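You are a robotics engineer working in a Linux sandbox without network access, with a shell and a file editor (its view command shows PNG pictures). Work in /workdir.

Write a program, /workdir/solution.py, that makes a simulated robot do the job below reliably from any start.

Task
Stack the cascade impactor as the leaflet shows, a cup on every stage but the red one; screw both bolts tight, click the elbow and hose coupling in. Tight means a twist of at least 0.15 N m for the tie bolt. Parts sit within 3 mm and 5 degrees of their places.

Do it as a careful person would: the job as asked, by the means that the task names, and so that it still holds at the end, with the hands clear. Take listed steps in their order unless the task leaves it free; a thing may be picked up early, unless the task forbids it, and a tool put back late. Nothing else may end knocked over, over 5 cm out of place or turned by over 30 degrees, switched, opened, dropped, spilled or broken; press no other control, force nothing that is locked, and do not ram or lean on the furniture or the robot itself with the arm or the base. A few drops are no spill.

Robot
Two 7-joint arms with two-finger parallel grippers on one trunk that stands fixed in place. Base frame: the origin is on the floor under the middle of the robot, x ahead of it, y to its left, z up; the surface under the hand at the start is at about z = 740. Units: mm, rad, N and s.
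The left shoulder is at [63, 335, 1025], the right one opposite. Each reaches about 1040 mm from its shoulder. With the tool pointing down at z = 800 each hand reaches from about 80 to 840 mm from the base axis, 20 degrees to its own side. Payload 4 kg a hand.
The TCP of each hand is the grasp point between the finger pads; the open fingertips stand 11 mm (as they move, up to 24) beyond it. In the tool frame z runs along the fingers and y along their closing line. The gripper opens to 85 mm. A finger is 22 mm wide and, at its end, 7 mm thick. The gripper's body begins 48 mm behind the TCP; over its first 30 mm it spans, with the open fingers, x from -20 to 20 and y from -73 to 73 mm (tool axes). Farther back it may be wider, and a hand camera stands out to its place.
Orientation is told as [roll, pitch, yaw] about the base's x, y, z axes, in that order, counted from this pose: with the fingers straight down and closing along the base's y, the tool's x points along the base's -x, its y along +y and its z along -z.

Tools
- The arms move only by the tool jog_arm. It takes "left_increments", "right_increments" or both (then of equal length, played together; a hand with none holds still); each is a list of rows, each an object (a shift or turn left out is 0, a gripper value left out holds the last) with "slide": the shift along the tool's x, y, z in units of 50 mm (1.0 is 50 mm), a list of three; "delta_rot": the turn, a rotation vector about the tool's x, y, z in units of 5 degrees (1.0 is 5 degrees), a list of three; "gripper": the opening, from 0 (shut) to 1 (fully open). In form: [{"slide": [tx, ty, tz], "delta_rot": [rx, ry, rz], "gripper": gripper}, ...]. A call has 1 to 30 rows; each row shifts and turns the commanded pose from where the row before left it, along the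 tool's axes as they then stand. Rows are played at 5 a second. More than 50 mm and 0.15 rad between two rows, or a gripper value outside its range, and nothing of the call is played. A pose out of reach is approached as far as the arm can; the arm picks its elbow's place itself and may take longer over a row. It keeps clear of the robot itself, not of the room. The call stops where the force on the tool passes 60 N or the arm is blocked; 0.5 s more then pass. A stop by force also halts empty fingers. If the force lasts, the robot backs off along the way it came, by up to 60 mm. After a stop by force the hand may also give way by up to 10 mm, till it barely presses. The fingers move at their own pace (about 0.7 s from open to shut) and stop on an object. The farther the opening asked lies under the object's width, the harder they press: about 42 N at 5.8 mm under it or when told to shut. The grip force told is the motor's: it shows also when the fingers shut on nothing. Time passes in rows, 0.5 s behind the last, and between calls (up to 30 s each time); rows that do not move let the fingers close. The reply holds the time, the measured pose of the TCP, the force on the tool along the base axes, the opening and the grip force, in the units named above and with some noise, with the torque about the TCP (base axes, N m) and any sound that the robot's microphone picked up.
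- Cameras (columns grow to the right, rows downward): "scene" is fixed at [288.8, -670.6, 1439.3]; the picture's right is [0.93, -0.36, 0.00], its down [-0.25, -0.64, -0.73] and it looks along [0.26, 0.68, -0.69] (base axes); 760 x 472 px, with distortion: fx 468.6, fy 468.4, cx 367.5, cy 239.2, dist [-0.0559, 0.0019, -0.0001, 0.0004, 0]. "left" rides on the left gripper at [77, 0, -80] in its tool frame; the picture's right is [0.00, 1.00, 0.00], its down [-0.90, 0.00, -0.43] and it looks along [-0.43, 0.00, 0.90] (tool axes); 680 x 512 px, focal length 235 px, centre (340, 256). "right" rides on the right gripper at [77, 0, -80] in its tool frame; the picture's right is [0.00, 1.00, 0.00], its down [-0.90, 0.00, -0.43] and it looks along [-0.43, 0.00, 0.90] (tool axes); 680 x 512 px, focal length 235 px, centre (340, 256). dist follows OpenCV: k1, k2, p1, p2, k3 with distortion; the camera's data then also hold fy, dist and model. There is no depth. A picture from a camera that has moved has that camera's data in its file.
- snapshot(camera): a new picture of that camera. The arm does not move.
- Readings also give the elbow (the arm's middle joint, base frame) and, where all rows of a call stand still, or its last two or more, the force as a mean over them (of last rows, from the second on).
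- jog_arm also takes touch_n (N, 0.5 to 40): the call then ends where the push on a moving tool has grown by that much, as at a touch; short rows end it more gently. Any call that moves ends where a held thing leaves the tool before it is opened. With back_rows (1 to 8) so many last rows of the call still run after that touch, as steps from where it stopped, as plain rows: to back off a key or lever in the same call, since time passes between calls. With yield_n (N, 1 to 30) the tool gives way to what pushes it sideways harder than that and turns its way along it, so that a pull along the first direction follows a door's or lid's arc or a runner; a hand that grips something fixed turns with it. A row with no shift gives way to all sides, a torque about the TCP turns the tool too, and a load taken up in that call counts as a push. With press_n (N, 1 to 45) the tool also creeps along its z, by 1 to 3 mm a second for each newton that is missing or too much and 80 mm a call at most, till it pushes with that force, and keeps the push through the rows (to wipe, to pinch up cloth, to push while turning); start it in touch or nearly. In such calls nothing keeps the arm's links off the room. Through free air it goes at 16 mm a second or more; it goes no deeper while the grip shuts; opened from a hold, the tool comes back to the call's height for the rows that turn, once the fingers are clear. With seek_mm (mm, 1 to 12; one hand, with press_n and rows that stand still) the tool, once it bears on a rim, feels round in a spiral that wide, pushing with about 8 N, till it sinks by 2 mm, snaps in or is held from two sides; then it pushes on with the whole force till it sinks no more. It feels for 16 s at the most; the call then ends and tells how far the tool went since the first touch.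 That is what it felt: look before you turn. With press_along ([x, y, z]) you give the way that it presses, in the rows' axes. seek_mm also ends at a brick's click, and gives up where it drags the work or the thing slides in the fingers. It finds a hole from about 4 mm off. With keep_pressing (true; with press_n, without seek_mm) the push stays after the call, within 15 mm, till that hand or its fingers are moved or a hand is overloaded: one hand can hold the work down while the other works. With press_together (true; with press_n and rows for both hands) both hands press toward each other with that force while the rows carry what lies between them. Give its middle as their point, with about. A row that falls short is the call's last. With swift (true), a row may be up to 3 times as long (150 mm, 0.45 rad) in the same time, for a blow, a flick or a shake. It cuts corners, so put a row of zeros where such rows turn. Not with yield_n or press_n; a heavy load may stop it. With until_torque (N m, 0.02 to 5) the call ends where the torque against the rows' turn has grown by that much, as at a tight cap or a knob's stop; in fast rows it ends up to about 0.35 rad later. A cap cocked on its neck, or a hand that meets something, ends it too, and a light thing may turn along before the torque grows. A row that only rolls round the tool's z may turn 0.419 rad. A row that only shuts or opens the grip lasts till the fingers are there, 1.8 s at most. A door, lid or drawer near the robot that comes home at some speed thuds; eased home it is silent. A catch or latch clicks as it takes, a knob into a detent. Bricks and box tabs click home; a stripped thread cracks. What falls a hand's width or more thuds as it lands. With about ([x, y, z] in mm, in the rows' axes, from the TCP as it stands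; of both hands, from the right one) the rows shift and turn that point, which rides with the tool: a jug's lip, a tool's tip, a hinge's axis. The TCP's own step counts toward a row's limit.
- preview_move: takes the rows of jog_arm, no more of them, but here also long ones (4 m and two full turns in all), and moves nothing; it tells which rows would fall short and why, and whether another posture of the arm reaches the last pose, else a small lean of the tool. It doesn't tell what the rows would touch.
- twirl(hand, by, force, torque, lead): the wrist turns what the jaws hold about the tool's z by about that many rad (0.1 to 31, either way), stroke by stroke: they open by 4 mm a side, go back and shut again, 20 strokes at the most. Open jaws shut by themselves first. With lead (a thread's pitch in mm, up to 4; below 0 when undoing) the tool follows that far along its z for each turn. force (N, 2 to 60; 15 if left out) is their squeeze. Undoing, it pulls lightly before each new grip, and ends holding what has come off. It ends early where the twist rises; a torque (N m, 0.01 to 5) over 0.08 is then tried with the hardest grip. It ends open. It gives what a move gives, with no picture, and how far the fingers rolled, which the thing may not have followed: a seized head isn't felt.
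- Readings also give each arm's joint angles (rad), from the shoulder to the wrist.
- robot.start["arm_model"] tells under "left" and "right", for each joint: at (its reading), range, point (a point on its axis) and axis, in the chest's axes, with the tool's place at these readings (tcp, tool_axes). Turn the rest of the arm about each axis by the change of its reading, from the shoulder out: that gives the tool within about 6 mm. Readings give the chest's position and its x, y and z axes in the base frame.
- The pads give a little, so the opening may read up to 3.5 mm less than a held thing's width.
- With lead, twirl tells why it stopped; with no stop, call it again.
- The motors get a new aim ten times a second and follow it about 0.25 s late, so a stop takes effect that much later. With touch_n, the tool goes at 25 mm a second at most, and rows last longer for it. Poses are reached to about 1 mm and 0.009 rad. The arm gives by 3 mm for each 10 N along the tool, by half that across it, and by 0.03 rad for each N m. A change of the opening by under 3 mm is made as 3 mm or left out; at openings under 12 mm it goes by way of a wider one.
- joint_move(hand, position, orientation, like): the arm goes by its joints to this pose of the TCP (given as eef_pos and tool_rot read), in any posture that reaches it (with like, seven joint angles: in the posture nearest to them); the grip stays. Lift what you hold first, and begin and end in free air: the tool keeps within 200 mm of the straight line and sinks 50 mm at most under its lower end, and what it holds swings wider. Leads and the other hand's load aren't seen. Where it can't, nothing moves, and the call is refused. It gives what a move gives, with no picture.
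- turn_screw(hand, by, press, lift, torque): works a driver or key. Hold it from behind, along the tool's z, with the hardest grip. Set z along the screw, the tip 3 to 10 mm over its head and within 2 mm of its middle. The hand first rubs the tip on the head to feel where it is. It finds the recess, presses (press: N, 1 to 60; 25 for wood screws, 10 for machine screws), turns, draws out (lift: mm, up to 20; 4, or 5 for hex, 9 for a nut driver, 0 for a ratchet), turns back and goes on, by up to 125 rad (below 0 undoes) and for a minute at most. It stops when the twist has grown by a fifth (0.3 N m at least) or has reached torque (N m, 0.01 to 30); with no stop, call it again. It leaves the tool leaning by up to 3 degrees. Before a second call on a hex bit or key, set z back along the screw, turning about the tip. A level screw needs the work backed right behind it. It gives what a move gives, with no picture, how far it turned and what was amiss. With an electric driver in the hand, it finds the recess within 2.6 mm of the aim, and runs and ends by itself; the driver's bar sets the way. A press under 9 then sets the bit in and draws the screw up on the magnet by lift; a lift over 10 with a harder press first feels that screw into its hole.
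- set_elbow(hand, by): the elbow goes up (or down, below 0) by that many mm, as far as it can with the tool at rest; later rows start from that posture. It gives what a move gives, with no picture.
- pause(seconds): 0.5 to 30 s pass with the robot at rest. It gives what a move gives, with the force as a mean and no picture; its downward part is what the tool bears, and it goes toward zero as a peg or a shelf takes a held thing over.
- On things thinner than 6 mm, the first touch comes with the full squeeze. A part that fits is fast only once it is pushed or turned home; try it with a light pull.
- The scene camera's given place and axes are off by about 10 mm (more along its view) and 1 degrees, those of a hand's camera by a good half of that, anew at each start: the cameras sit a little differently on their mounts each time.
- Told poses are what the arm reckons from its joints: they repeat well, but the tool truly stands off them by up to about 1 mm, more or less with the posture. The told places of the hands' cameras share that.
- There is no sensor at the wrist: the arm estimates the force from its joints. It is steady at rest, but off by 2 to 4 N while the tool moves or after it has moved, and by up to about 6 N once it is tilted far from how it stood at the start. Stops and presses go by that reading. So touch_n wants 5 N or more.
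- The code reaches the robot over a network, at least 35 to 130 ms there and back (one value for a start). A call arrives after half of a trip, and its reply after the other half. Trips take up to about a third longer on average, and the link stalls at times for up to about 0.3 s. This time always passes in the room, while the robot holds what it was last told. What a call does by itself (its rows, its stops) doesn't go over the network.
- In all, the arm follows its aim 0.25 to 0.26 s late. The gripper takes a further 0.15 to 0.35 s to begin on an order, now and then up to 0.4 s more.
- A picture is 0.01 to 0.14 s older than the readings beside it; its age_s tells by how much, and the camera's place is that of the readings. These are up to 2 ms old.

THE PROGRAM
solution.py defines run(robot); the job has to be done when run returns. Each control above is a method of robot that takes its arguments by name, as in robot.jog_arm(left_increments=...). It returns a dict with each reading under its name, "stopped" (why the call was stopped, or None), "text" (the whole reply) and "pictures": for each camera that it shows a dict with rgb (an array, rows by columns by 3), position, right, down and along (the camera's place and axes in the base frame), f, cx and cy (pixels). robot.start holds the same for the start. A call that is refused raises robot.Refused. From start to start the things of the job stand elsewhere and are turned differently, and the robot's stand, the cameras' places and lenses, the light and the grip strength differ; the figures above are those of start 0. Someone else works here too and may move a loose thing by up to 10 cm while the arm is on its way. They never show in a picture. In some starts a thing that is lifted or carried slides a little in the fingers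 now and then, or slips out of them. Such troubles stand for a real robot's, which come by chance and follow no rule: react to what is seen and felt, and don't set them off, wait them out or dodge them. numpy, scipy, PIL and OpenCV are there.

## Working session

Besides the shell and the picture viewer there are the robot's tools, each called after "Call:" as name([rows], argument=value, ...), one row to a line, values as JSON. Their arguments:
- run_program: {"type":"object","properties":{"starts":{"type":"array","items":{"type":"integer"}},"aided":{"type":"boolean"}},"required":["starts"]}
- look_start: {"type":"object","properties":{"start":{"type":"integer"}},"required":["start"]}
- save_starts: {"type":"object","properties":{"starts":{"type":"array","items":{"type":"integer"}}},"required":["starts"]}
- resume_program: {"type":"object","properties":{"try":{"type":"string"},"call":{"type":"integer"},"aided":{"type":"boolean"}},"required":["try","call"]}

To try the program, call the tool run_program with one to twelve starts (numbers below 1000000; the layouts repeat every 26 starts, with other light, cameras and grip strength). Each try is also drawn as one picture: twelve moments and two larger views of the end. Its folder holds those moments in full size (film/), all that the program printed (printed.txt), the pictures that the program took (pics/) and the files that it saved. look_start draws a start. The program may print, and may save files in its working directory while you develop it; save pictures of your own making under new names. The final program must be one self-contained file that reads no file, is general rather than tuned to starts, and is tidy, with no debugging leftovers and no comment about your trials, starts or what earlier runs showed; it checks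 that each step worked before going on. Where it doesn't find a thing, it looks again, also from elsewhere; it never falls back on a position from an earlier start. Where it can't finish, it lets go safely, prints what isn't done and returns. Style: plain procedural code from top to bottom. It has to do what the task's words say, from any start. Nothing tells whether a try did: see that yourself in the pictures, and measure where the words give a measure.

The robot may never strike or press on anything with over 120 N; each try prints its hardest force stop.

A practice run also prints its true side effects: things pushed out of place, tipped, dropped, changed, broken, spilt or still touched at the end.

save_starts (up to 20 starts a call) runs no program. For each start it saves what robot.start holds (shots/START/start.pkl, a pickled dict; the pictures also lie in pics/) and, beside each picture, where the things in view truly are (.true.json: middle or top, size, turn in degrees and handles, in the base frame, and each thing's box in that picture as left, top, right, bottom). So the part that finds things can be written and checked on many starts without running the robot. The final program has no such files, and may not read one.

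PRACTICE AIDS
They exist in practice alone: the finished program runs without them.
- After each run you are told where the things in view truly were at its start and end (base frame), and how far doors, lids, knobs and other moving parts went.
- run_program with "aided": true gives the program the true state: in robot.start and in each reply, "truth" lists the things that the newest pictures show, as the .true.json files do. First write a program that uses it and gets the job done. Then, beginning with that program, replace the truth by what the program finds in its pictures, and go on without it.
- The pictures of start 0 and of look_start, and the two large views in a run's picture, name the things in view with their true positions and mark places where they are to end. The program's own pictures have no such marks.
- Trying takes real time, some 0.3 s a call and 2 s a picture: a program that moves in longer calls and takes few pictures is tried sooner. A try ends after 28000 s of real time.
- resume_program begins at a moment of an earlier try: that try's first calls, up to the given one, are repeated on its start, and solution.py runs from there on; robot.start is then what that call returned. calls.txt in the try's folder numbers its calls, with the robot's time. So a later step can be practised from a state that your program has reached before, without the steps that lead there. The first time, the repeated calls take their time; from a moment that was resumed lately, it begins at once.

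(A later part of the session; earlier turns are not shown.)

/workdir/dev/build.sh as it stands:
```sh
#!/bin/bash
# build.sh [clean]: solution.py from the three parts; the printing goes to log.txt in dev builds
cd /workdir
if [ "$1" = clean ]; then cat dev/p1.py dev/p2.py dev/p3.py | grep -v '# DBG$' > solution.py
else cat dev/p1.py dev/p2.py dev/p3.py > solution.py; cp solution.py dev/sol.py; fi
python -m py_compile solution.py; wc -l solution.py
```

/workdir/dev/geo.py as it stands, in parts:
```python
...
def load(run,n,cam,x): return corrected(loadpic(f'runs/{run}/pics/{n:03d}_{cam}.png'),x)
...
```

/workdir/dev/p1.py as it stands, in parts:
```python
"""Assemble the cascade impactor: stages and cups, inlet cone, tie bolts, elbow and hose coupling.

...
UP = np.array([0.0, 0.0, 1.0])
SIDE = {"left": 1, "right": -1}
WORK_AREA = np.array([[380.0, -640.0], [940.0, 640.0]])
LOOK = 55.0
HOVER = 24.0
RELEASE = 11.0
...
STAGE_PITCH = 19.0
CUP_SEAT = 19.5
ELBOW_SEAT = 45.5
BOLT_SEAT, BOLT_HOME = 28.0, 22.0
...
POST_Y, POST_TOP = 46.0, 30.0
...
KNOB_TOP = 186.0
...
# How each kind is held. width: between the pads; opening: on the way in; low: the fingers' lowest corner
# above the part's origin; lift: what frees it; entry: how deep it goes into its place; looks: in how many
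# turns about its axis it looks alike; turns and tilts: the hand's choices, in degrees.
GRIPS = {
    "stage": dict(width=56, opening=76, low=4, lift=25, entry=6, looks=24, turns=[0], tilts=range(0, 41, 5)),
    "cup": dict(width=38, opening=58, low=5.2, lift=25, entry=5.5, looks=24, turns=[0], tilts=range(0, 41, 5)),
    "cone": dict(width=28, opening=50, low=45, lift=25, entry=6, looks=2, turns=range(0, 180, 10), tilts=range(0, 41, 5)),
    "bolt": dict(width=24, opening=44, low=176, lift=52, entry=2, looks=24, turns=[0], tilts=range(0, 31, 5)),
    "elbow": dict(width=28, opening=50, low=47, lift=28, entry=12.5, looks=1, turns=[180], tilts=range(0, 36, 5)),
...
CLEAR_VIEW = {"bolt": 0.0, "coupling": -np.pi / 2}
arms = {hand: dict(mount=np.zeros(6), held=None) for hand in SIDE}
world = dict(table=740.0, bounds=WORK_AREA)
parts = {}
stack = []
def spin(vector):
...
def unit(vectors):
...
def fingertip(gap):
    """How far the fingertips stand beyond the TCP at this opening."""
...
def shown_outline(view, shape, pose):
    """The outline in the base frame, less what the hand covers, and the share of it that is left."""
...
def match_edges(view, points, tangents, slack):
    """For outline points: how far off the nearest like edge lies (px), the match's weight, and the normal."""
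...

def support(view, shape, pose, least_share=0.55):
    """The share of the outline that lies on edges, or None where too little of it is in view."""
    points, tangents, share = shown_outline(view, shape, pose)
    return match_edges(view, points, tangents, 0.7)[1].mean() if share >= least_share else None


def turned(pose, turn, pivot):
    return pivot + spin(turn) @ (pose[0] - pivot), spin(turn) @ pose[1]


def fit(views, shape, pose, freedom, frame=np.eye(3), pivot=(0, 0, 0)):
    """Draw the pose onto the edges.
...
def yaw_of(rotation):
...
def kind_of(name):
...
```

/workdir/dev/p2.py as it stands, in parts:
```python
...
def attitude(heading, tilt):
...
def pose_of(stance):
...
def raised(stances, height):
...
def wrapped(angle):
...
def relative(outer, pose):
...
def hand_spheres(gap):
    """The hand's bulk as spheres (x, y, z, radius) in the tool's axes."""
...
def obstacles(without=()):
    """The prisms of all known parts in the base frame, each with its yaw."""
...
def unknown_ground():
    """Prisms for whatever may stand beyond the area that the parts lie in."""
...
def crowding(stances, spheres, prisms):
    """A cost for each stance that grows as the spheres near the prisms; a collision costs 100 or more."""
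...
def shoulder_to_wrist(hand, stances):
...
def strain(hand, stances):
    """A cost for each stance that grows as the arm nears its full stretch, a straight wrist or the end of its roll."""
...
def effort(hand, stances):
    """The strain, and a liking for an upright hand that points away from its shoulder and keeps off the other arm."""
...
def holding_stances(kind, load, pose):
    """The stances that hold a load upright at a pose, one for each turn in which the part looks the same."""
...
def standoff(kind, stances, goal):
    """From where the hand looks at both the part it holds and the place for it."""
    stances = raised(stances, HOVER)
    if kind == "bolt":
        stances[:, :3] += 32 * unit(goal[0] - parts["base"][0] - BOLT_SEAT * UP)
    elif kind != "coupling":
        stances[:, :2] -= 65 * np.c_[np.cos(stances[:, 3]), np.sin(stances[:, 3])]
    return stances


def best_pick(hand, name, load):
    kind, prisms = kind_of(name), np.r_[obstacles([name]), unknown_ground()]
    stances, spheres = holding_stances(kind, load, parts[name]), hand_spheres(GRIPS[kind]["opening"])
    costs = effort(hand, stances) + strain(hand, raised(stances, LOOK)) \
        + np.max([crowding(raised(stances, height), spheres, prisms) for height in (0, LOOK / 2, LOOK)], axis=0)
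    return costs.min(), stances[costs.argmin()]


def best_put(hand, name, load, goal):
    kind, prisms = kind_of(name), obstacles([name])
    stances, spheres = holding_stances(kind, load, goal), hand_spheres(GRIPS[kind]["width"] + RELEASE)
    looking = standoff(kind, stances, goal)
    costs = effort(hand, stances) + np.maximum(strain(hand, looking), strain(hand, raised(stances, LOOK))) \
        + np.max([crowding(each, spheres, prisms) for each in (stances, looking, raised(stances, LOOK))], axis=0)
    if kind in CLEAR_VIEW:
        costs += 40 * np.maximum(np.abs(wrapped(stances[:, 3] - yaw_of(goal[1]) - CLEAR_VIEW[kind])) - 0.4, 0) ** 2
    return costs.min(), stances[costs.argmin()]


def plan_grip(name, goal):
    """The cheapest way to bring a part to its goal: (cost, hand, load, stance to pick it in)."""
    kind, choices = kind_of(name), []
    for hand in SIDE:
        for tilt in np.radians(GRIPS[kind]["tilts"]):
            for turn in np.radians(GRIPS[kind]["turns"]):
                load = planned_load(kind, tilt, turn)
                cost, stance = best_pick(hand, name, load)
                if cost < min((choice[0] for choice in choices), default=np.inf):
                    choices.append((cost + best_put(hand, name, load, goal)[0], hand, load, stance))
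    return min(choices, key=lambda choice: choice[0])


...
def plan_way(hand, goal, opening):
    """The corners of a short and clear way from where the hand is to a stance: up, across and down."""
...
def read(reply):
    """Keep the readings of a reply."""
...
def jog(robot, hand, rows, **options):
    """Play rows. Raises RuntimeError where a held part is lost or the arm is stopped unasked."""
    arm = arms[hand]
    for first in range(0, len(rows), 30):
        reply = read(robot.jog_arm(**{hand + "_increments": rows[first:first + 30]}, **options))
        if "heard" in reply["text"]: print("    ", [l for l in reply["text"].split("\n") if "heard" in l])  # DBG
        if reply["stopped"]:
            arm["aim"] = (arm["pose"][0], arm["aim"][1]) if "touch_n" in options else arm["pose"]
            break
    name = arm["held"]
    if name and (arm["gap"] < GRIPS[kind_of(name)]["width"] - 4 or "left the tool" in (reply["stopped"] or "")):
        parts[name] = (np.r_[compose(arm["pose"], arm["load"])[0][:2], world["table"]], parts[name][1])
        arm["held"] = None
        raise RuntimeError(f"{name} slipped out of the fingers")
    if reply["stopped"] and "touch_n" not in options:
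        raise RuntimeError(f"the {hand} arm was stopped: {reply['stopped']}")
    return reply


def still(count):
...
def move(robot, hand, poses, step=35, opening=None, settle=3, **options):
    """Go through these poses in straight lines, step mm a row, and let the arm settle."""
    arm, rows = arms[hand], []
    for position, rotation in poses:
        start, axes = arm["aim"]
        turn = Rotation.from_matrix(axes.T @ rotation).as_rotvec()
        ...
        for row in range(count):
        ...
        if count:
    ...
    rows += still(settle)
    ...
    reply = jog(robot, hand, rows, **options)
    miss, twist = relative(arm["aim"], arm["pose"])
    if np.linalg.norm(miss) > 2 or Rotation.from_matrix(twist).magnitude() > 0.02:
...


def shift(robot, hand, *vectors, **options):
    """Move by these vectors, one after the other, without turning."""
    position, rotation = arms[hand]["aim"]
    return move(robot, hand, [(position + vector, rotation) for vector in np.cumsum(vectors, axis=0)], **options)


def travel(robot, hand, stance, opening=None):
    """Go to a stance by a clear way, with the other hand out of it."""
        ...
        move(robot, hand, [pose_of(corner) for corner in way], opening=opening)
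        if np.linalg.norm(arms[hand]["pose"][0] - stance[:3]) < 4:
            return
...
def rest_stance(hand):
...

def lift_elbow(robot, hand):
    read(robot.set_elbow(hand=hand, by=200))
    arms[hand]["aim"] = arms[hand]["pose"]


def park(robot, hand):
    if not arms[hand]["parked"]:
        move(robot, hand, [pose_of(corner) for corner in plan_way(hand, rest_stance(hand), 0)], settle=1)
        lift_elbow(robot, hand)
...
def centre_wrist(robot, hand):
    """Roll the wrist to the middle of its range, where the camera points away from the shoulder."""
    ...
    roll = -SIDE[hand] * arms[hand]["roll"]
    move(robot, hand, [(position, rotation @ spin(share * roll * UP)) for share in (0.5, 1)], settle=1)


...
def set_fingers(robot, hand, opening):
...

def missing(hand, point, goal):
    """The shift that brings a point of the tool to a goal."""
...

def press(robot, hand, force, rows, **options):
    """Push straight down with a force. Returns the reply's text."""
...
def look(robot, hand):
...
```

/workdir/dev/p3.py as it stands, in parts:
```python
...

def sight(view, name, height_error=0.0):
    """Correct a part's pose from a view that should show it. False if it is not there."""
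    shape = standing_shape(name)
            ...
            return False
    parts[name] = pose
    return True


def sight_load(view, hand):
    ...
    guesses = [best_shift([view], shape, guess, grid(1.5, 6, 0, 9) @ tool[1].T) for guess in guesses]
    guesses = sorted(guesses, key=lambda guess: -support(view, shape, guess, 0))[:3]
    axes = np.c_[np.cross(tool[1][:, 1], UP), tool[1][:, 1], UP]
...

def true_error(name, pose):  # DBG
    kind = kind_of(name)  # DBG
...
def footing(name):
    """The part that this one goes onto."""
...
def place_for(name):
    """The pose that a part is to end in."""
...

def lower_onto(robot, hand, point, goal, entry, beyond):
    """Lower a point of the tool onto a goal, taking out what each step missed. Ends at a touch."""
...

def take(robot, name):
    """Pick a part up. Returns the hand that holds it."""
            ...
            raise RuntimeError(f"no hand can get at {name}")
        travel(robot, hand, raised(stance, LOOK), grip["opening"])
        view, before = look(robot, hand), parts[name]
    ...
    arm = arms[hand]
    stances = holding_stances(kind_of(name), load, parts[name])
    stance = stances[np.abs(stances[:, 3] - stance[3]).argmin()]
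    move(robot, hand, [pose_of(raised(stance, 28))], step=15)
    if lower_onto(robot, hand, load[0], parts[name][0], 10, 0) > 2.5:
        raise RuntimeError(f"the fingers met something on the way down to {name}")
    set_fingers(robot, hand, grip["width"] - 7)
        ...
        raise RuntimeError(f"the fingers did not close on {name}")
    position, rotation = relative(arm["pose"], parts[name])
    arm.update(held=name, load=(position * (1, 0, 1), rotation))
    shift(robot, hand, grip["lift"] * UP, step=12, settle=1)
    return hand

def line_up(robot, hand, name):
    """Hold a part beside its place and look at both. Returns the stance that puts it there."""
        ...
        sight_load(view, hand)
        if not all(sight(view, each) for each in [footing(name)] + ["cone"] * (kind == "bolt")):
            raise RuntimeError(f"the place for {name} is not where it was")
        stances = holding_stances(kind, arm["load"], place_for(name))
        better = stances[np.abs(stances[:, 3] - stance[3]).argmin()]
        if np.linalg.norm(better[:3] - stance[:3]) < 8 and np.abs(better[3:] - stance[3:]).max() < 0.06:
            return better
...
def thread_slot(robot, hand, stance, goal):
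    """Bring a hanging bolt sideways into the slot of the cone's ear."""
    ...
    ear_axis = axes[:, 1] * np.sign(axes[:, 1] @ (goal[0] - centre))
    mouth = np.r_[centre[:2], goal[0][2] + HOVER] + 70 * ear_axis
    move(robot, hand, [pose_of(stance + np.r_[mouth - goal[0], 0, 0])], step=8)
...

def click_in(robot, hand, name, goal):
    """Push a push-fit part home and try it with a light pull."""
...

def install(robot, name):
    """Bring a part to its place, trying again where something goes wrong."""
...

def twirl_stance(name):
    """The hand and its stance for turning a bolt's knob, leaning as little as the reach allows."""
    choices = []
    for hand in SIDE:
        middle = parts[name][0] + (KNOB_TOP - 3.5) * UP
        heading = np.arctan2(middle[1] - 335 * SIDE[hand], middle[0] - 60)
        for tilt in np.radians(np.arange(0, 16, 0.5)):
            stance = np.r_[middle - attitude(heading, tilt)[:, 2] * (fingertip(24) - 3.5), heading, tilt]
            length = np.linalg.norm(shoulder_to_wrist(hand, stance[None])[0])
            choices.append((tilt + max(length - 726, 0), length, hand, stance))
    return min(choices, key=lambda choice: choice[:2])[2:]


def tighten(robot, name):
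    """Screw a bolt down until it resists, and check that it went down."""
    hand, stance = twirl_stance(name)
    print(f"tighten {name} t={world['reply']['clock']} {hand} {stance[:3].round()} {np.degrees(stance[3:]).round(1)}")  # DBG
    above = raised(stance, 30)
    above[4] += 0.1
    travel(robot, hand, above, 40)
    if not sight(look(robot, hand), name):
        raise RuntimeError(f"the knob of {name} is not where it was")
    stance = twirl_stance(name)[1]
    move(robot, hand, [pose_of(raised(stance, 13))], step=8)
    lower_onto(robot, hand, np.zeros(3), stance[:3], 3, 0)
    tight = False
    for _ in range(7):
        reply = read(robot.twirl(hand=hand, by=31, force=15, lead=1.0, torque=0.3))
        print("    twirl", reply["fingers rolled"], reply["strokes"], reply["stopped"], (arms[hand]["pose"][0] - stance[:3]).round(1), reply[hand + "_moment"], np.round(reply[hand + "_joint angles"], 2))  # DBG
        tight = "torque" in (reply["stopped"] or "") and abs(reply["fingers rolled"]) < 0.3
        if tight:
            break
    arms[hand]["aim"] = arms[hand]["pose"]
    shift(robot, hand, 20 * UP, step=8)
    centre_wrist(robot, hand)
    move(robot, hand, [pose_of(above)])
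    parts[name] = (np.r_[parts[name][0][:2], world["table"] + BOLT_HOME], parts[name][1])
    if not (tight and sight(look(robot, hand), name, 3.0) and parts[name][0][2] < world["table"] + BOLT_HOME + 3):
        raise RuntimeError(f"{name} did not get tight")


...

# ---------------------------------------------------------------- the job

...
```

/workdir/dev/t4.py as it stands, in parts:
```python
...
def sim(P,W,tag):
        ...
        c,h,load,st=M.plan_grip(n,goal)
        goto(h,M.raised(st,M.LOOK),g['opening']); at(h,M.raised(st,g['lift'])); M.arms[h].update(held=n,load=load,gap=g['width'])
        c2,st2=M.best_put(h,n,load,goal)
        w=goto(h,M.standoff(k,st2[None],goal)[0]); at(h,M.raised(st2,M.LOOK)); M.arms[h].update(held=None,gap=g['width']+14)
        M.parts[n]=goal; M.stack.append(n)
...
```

View /workdir/view/a.png

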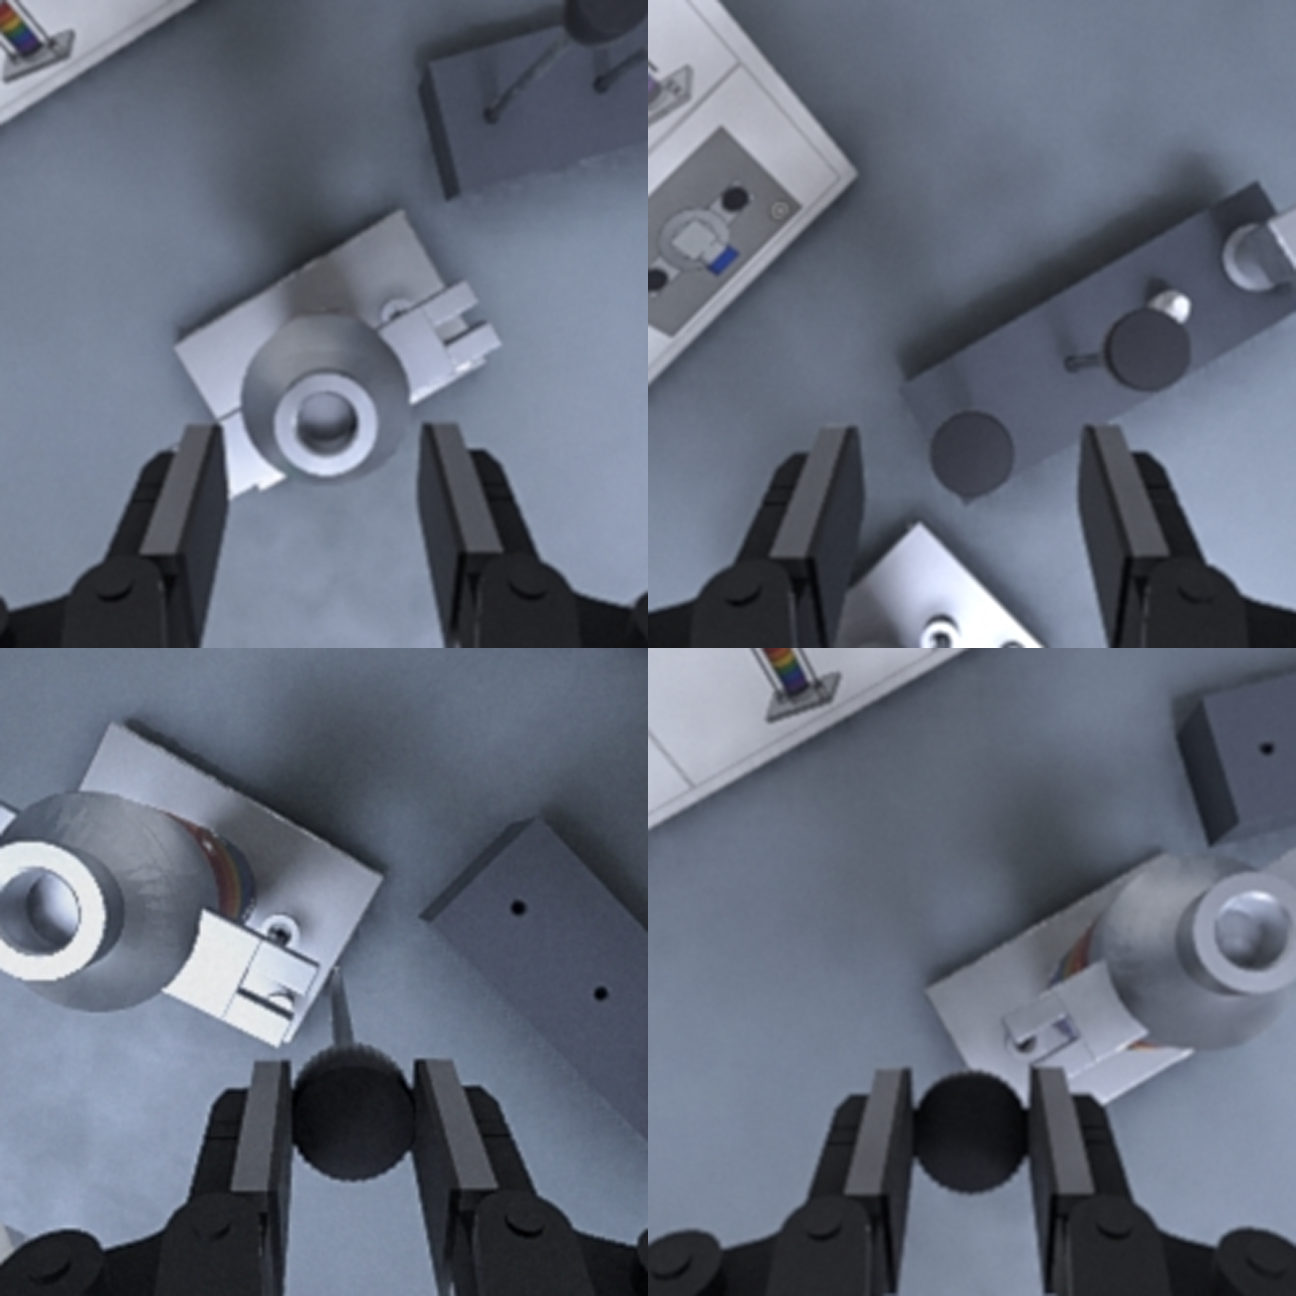

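```bash
cd /workdir; awk '{printf "%s:%.1f ", substr($4,1,3), $2-p; p=$2}' runs/017_start0/calls.txt | cut -d' ' -f1-40,130-170; echo; python - <<'E'
import json,glob,pickle
import numpy as np
T=pickle.load(open('dev/truth.pkl','rb'))
names=set()
for s in range(26):
    L=[]
    for f in glob.glob(f'shots/{s}/pics/*.true.json'):
        d=json.load(open(f)); L+= d if isinstance(d,list) else d.get('things',[])
    names|={t['name'] for t in L}
    b=[t['centre'][:2] for t in L if 'base' in t['name']]; bo=sorted({tuple(t['centre'][:2]) for t in T[s] if 'bolt' in t['name']},key=lambda p:-p[1])
    print(s,b[:1],bo[0],end=' | ')
print(names)
E
```

```text
jog:2.8 jog:6.4 jog:1.6 set:0.9 jog:2.8 jog:6.4 jog:1.8 set:0.9 jog:2.7 sna:0.1 jog:2.6 sna:0.1 jog:2.8 sna:0.1 jog:2.5 sna:0.2 jog:6.5 set:0.9 jog:2.6 sna:0.1 jog:2.6 sna:0.1 jog:2.8 sna:0.1 jog:2.6 sna:0.1 jog:27.0 set:0.9 jog:4.6 sna:0.2 jog:3.1 sna:0.1 jog:2.0 jog:1.8 jog:3.0 jog:2.0 jog:1.6 jog:4.6 sna:0.2 jog:1.9 jog:1.6 jog:4.6 sna:0.1 jog:2.5 jog:1.9 jog:3.0 jog:1.6 jog:2.2 sna:0.1 jog:4.8 set:0.9 jog:4.2 sna:0.1 jog:1.9 jog:1.9 jog:3.0 jog:1.9 jog:1.6 jog:4.9 sna:0.1 jog:2.5 jog:1.8 jog:3.1 jog:1.6 jog:2.2 sna:0.1 jog:4.0 set:0.9 jog:3.6 sna:0.1 jog:2.0 jog:1.8 jog:3.0 jog:1.9 jog:1.6 jog:3.1 sna:0.1 jog:2.5 jog:1.8 jog:3.0 jog:1.7

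0 [] (720.0, -111.0) | 1 [] (668.0, -217.0) | 2 [] (724.0, -148.0) | 3 [] (713.0, -199.0) | 4 [] (677.0, -237.0) | 5 [] (718.0, -244.0) | 6 [] (680.0, -235.0) | 7 [] (743.0, -176.0) | 8 [] (685.0, -183.0) | 9 [] (635.0, -118.0) | 10 [] (713.0, -213.0) | 11 [] (641.0, -196.0) | 12 [] (700.0, -227.0) | 13 [] (695.0, -72.0) | 14 [] (726.0, -145.0) | 15 [] (683.0, -158.0) | 16 [] (729.0, -282.0) | 17 [] (746.0, -209.0) | 18 [] (740.0, -230.0) | 19 [] (687.0, -207.0) | 20 [] (712.0, -198.0) | 21 [] (687.0, -197.0) | 22 [] (700.0, -161.0) | 23 [] (691.0, -62.0) | 24 [] (702.0, -134.0) | 25 [] (686.0, -162.0) | {'collection cup', 'red jet stage', 'inlet cone', 'yellow jet stage', 'black filter stage', 'tie bolt', 'orange jet stage', 'purple jet stage', 'green jet stage', 'blue jet stage'}
```

```bash
cd /workdir/dev
python - <<'E'
s=open('p1.py').read()
s=s.replace("CUP_SEAT = 19.5","CUP_SEAT = 20.0").replace("LOOK = 55.0\n","")
for k,e in (("stage",55),("cup",55),("cone",55),("bolt",30),("elbow",45),("coupling",50)):
    import re
    s=re.sub(r'("%s": dict\(width=[^\n]*?lift=\d+,)'%k, r'\1 rise=%s,'%e, s)
s=s.replace("lift: what frees it; entry","lift: what frees it; rise: to look at it; entry")
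s=s.replace('''def support(view, shape, pose, least_share=0.55):''','''def support(view, shape, pose):''').replace("if share >= least_share else None","if share > 0.55 else None")
s=s.replace('''def turned(pose''','''def evidence(view, shape, pose):
    """Counts the outline's points for the pose where they lie on edges and against it where they do not."""
    return match_edges(view, *shown_outline(view, shape, pose)[:2], 0.7)[1] - 0.25


def turned(pose''')
open('p1.py','w').write(s)

s=open('p2.py').read()
a=s.index('def best_pick'); b=s.index('def plan_grip')
s=s[:a]+'''def best_pick(hand, name, load):
    kind, prisms = kind_of(name), np.r_[obstacles([name]), unknown_ground()]
    grip = GRIPS[kind]
    stances, spheres = holding_stances(kind, load, parts[name]), hand_spheres(grip["opening"])
    costs = effort(hand, stances) + strain(hand, raised(stances, max(grip["rise"], grip["lift"]))) \\
        + np.max([crowding(raised(stances, share * grip["rise"]), spheres, prisms) for share in (0, 0.5, 1)], axis=0)
    return costs.min(), stances[costs.argmin()]


def best_put(hand, name, load, goal):
    kind = kind_of(name)
    grip, prisms = GRIPS[kind], obstacles([name] + stack[-2:] * (kind in ("stage", "cup")))
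    stances, spheres = holding_stances(kind, load, goal), hand_spheres(grip["width"] + RELEASE)
    others = (standoff(kind, stances, goal), raised(stances, grip["rise"]))
    costs = effort(hand, stances) + np.max([strain(hand, each) for each in others], axis=0) \\
        + np.max([crowding(each, spheres, prisms) for each in (stances, *others)], axis=0)
    if kind in CLEAR_VIEW:
        costs += 40 * np.maximum(np.abs(wrapped(stances[:, 3] - yaw_of(goal[1]) - CLEAR_VIEW[kind])) - 0.4, 0) ** 2
    if kind == "bolt":
        costs += 60 * np.maximum(stances[:, 4] - 0.2, 0)
    return costs.min(), stances[costs.argmin()]


'''+s[b:]
s=s.replace("stances[:, :3] += 32 * unit(","stances[:, :3] += 45 * unit(")
s=s.replace('''            arm["aim"] = (arm["pose"][0], arm["aim"][1]) if "touch_n" in options else arm["pose"]
''','''            touched = (np.r_[arm["aim"][0][:2], arm["pose"][0][2]], arm["aim"][1])
            arm["aim"] = touched if "touch_n" in options else arm["pose"]
''')
a=s.index("    miss, twist = relative(arm"); b=s.index('def shift')
s=s[:a]+'''    miss, twist = arm["pose"][0] - arm["aim"][0], Rotation.from_matrix(arm["pose"][1] @ arm["aim"][1].T).as_rotvec()
    if step < 25: print("      err", miss.round(1), (twist * 1000).round(), "touch" * bool(reply["stopped"]))  # DBG
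    if np.linalg.norm(miss) > 6 or np.linalg.norm(twist) > 0.04:
        print("    resync", hand, miss.round(1), twist.round(3))  # DBG
        arm["aim"] = arm["pose"]
    elif settle > 2 and "touch_n" not in options:
        arm["aim"] = (arm["aim"][0] + 0.25 * miss, spin(0.2 * twist) @ arm["aim"][1])
    return reply


'''+s[b:]
s=s.replace('''    """Go through these poses in straight lines, step mm a row, and let the arm settle."""''','''    """Go through these poses in straight lines, step mm a row, and let the arm settle.

    Rows count from the commanded pose, which is not told: "aim" follows it and is drawn gently toward the readings.
    """''')
s=s.replace('''def shift(robot, hand, *vectors, **options):
    """Move by these vectors, one after the other, without turning."""
    position, rotation = arms[hand]["aim"]
    return move(robot, hand, [(position + vector, rotation) for vector in np.cumsum(vectors, axis=0)], **options)
''','''def rise(robot, hand, height, **options):
    position, rotation = arms[hand]["aim"]
    move(robot, hand, [(position + height * UP, rotation)], **options)


def lower(robot, hand, stance, entry, beyond):
    """Sink into a stance, by feel over the last entry mm. Returns how far above it the hand ended."""
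    move(robot, hand, [pose_of(raised(stance, entry + 4))], step=8)
    move(robot, hand, [pose_of(raised(stance, -beyond))], step=2.5, settle=2, touch_n=7)
    print("    end", (arms[hand]["pose"][0] - stance[:3]).round(1), arms[hand]["force"])  # DBG
    return arms[hand]["pose"][0][2] - stance[2]
''')
s=s.replace('''def lift_elbow(robot, hand):
    read(robot.set_elbow(hand=hand, by=200))
    arms[hand]["aim"] = arms[hand]["pose"]


''','').replace("lift_elbow(robot, hand)","read(robot.set_elbow(hand=hand, by=200))")
a=s.index('def missing'); b=s.index('def press')
s=s[:a]+s[b:]
s=s.replace('''plan_way(hand, rest_stance(hand), 0)], settle=1)''','''plan_way(hand, rest_stance(hand), 0)], step=45, settle=0)''')
s=s.replace("np.linalg.norm(miss) > 6 or np.linalg.norm(twist) > 0.04","settle and (np.linalg.norm(miss) > 6 or np.linalg.norm(twist) > 0.04)")
s=s.replace('''        if np.linalg.norm(arms[hand]["pose"][0] - stance[:3]) < 4:''','''        if np.linalg.norm(arms[hand]["pose"][0] - stance[:3]) < 6:''')
s=s.replace('''    move(robot, hand, [(position, rotation @ spin(share * roll * UP)) for share in (0.5, 1)], settle=1)
''','''    count = int(abs(roll) / 0.4) + 1
    jog(robot, hand, [dict(delta_rot=[0, 0, np.degrees(roll) / count / 5])] * count + still(2))
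    arms[hand]["aim"] = (position, rotation @ spin(roll * UP))
''')
open('p2.py','w').write(s)

s=open('p3.py').read()
a=s.index('def lower_onto'); b=s.index('def take(')
s=s[:a]+'''def nearest(stances, stance):
    return stances[np.abs(stances[:, 3] - stance[3]).argmin()]


'''+s[b:]
s=s.replace("raised(stance, LOOK), grip","raised(stance, grip[\"rise\"]), grip")
s=s.replace('''    stances = holding_stances(kind_of(name), load, parts[name])
    stance = stances[np.abs(stances[:, 3] - stance[3]).argmin()]
    move(robot, hand, [pose_of(raised(stance, 28))], step=15)
    if lower_onto(robot, hand, load[0], parts[name][0], 10, 0) > 2.5:
''','''    stance = nearest(holding_stances(kind_of(name), load, parts[name]), stance)
    if lower(robot, hand, stance, min(grip["rise"] - 14, 22), 0) > 2.5:
''')
s=s.replace('''    position, rotation = relative(arm["pose"], parts[name])
    arm.update(held=name, load=(position * (1, 0, 1), rotation))
    shift(robot, hand, grip["lift"] * UP, step=12, settle=1)
''','''    position, rotation = relative(arm["pose"], parts[name])
    arm.update(held=name, load=(position * (1, 0, 1), spin(np.cross(rotation[:, 2], rotation[:, 2] * (1, 0, 1))) @ rotation))
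    rise(robot, hand, grip["lift"], step=12, settle=0)
''')
s=s.replace('''        if not all(sight(view, each) for each in [footing(name)] + ["cone"] * (kind == "bolt")):
            raise RuntimeError(f"the place for {name} is not where it was")
        stances = holding_stances(kind, arm["load"], place_for(name))
        better = stances[np.abs(stances[:, 3] - stance[3]).argmin()]
''','''        if not (sight(view, "cone") and sight(view, "base", least=4) if kind == "bolt" else sight(view, footing(name))):
            raise RuntimeError(f"the place for {name} is not where it was")
        better = nearest(holding_stances(kind, arm["load"], place_for(name)), stance)
''')
s=s.replace('''def sight(view, name, height_error=0.0):
    """Correct a part's pose from a view that should show it. False if it is not there."""''','''def sight(view, name, height_error=0.0, least=0.0):
    """Correct a part's pose, if it is off by least mm, from a view that should show it. False if it is not there."""''')
s=s.replace('''    parts[name] = pose
    return True
''','''    if np.linalg.norm(pose[0] - parts[name][0]) >= least:
        parts[name] = pose
    return True
''')
a=s.index('    guesses = sorted(guesses'); b=s.index('def true_error')
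s=s[:a]+'''    guesses = sorted(guesses, key=lambda guess: -evidence(view, shape, guess).sum())[:3]
    axes = np.c_[np.cross(tool[1][:, 1], UP), tool[1][:, 1], UP]
    twist = 0.05 if "lines" in shape else 0
    steady = fit([view], shape, expected, (1.0, 0.3, 0.1, 0, 0, twist), axes, pivot)
    slid = max((fit([view], shape, guess, (3, 0.3, 3, 0, 0.1, twist), axes, pivot) for guess in guesses),
               key=lambda pose: evidence(view, shape, pose).sum())
    doubt = (evidence(view, shape, steady) + 0.14).sum()
    pose = slid if evidence(view, shape, slid).sum() > doubt else steady
    for tag, each in (("steady", steady), ("slid", slid)): print(f"    load {tag}{'*' if each is pose else ''} r={evidence(view, shape, each).mean() + 0.25:.2f} n={len(evidence(view, shape, each))} {((each[0] - expected[0]) @ axes).round(1)} {np.degrees(Rotation.from_matrix(each[1] @ expected[1].T).as_rotvec() @ axes).round(1)}", true_error(arm["held"], each))  # DBG
    if evidence(view, shape, pose).sum() > 0:
        arm["load"] = relative(tool, pose)


'''+s[b:]
a=s.index('    mouth = np.r_[centre'); b=s.index('def click_in')
s=s[:a]+'''    outside, mouth, inside = (pose_of(stance + np.r_[(centre + out * ear_axis - goal[0])[:2], HOVER, 0, 0]) for out in (76, 66, POST_Y))
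    move(robot, hand, [outside, mouth], step=8)
    move(robot, hand, [inside], step=4, settle=0)


'''+s[b:]
a=s.index('def click_in'); b=s.index('def install')
s=s[:a]+'''def click_in(robot, hand, stance):
    """Push a push-fit part home and try it with a light pull."""
    arm, heard = arms[hand], ""
    for force, options in ((24, {}), (36, {}), (36, dict(seek_mm=4))):
        heard += press(robot, hand, force, 15, **options)
        print("    press", force, (arm["pose"][0] - stance[:3]).round(1), arm["force"])  # DBG
        if "snap" in heard and arm["pose"][0][2] < stance[2] + 2.5:
            break
    press(robot, hand, 1, 12)
    arm["aim"], seated = arm["pose"], arm["pose"][0][2]
    pull = 1.5 * UP @ arm["aim"][1] / 50
    jog(robot, hand, [dict(slide=pull.tolist())] * 3 + still(3))
    fast = arm["pose"][0][2] < seated + 2
    print("    pull", round(arm["pose"][0][2] - seated, 1), arm["force"])  # DBG
    jog(robot, hand, [dict(slide=(-pull).tolist())] * 3 + still(2))
    return fast


def let_go(robot, hand, height=50):
    """Open the fingers and rise clear."""
    arm = arms[hand]
    arm["held"] = None
    set_fingers(robot, hand, min(arm["gap"] + RELEASE, 85))
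    rise(robot, hand, height, step=15)


def put(robot, hand, name):
    """Set the held part into its place and check that it sits there."""
    kind = kind_of(name)
    grip, stance, goal = GRIPS[kind], line_up(robot, hand, name), place_for(name)
    if kind == "bolt":
        thread_slot(robot, hand, stance, goal)
    else:
        move(robot, hand, [pose_of(raised(stance, HOVER))], step=20)
    height = lower(robot, hand, stance, grip["entry"], 4 if kind == "bolt" else 1)
    if kind in ("elbow", "coupling"):
        seated = height < grip["entry"] + 3 and click_in(robot, hand, stance)
    else:
        seated = abs(height) < 2.8
    if not seated:
        move(robot, hand, [pose_of(raised(stance, HOVER))], step=8)
        raise RuntimeError(f"{name} did not go into its place")
    let_go(robot, hand, grip["rise"])
    parts[name] = goal
    if not sight(look(robot, hand), name):
        raise RuntimeError(f"{name} is not seen in its place")
    offset, twist = relative(goal, parts[name])
    if np.linalg.norm(offset) > 2.8 or abs(yaw_of(twist)) > (0.03 if kind == "cone" else 0.08):
        raise RuntimeError(f"{name} does not sit in its place")


'''+s[b:]
a=s.index('def twirl_stance'); b=s.index('# ---------------------------------------------------------------- the job')
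s=s[:a]+'''def twirl_stance(name):
    """The hand and its stance for turning a bolt's knob, leaning as little as the reach allows.

    The fingertips keep one height: low enough for the knob when it is home, and above the slope of the cone.
    """
    choices, middle = [], np.r_[parts[name][0][:2], world["table"] + BOLT_HOME + KNOB_TOP - 1.5]
    for hand in SIDE:
        heading = np.arctan2(middle[1] - 335 * SIDE[hand], middle[0] - 60)
        for tilt in np.radians(np.arange(0, 16, 0.5)):
            stance = np.r_[middle - attitude(heading, tilt)[:, 2] * (fingertip(24) - 5), heading, tilt]
            length = np.linalg.norm(shoulder_to_wrist(hand, stance[None])[0])
            choices.append((tilt + max(length - 724, 0), length, hand, stance))
    return min(choices, key=lambda choice: choice[:2])[2:]


def tighten(robot, name):
    """Screw a bolt down until it resists twice over, and check that it went down."""
    hand, stance = twirl_stance(name)
    print(f"tighten {name} t={world['reply']['clock']} {hand} {stance[:3].round()} {np.degrees(stance[3:]).round(1)}")  # DBG
    arm, above = arms[hand], raised(stance, 38) + (0, 0, 0, 0, 0.1)
    for _ in range(3):
        travel(robot, hand, above, 33)
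        if not sight(look(robot, hand), name):
            raise RuntimeError(f"the knob of {name} is not where it was")
        stance = twirl_stance(name)[1]
        move(robot, hand, [pose_of(raised(stance, 24))], step=8, settle=0)
        lower(robot, hand, stance, 14, 0)
        for _ in range(7):
            reply = read(robot.twirl(hand=hand, by=31, force=15, lead=0.15, torque=0.3))
            print("    twirl", reply["fingers rolled"], reply["strokes"], reply["stopped"], (arm["pose"][0] - stance[:3]).round(1), arm["force"], reply[hand + "_moment"], np.round(reply[hand + "_joint angles"], 2), [t["centre"] for t in robot.snapshot(camera="scene").get("truth", []) if "bolt" in t["name"]])  # DBG
            resists = "torque" in (reply["stopped"] or "")
            tight = resists and abs(reply["fingers rolled"]) < 0.3
            if tight or (reply["stopped"] and not resists):
                break
        arm["aim"] = arm["pose"]
        if arm["gap"] < 30:
            set_fingers(robot, hand, 33)
        rise(robot, hand, 24, step=8)
        centre_wrist(robot, hand)
        move(robot, hand, [pose_of(above)])
        parts[name] = (np.r_[parts[name][0][:2], world["table"] + BOLT_HOME], parts[name][1])
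        if sight(look(robot, hand), name, 3.0) and tight and parts[name][0][2] < world["table"] + BOLT_HOME + 3:
            return
    raise RuntimeError(f"{name} did not get tight")


def put_back(robot, hand):
    """Set a held part down where it was taken from."""
    name = arms[hand]["held"]
    stance, lift = best_pick(hand, name, arms[hand]["load"])[1], GRIPS[kind_of(name)]["lift"]
    travel(robot, hand, raised(stance, lift))
    lower(robot, hand, stance, lift - 8, 2)
    let_go(robot, hand)


'''+s[b:]
open('p3.py','w').write(s)
E
sed -i 's/M.raised(st,M.LOOK)/M.raised(st,g["rise"])/; s/M.raised(st2,M.LOOK)/M.raised(st2,g["rise"])/' t4.py
./build.sh; grep -n "LOOK\|shift(\|missing(" sol.py; python -m pyflakes sol.py 2>/dev/null; export OMP_NUM_THREADS=1 OPENBLAS_NUM_THREADS=1; (python t4.py 0 2 3 4 >/tmp/a.txt 2>&1 & python t4.py  7 8 9 10 >/tmp/b.txt 2>&1; wait); cat /tmp/a.txt /tmp/b.txt | cut -c1-420
```

```text
1216 solution.py
266:def best_shift(views, shape, pose, shifts):
922:    pose = best_shift([view], shape, parts[name], grid(1.5, 6, 6, 2 * height_error))
945:    guesses = [best_shift([view], shape, guess, grid(1.5, 6, 0, 9) @ tool[1].T) for guess in guesses]
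0 11 cone:l 1(1) h-19>-30 t20; bolt 1:r 22(21) h45>30 t20 tw l0.0; bolt 2:r 9(9) h15>30 t10 tw r0.0; elbow:r 2(1) h-15>-0 t20; coupling:r 16(10) h90>-105 t-25
2 8 cone:l 1(1) h-50>10 t15; bolt 1:r 22(21) h41>30 t20 tw l0.0; bolt 2:r 9(9) h11>30 t10 tw r0.0; elbow:r 2(1) h-4>-0 t20; coupling:r 16(10) h101>-105 t-25
3 9 cone:l 1(1) h-14>-40 t20; bolt 1:r 16(16) h48>30 t15 tw l0.0; bolt 2:r 9(9) h3>30 t10 tw r0.0; elbow:r 2(1) h3>-0 t15; coupling:r 16(10) h93>-105 t-25
4 9 cone:l 2(1) h2>-40 t25; bolt 1:r 18(18) h-29>30 t15 tw r6.0; bolt 2:r 9(9) h1>30 t10 tw r0.0; elbow:r 2(1) h16>0 t20; coupling:r 15(10) h-89>-105 t-25
7 11 cone:l 1(0) h-32>-30 t15; bolt 1:r 16(16) h41>30 t15 tw l0.0; bolt 2:r 9(9) h11>30 t10 tw r0.0; elbow:r 1(0) h-4>-0 t15; coupling:r 16(10) h-94>-105 t-25
8 8 cone:r 3(1) h48>-20 t25; bolt 1:r 22(21) h46>30 t20 tw l0.0; bolt 2:r 9(9) h16>30 t10 tw r0.0; elbow:r 2(1) h1>-0 t20; coupling:r 16(10) h-74>-105 t-25
9 9 cone:l 1(0) h-70>-0 t10; bolt 1:l 16(12) h-42>-30 t15 tw l0.0; bolt 2:r 9(9) h18>30 t10 tw r0.0; elbow:r 3(1) h3>-0 t20; coupling:r 15(10) h63>-105 t-25
10 9 cone:l 1(0) h-12>-30 t15; bolt 1:r 16(16) h27>30 t15 tw l0.0; bolt 2:r 9(9) h12>30 t10 tw r0.0; elbow:r 2(0) h-33>-0 t15; coupling:r 15(10) h57>-105 t-25
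```

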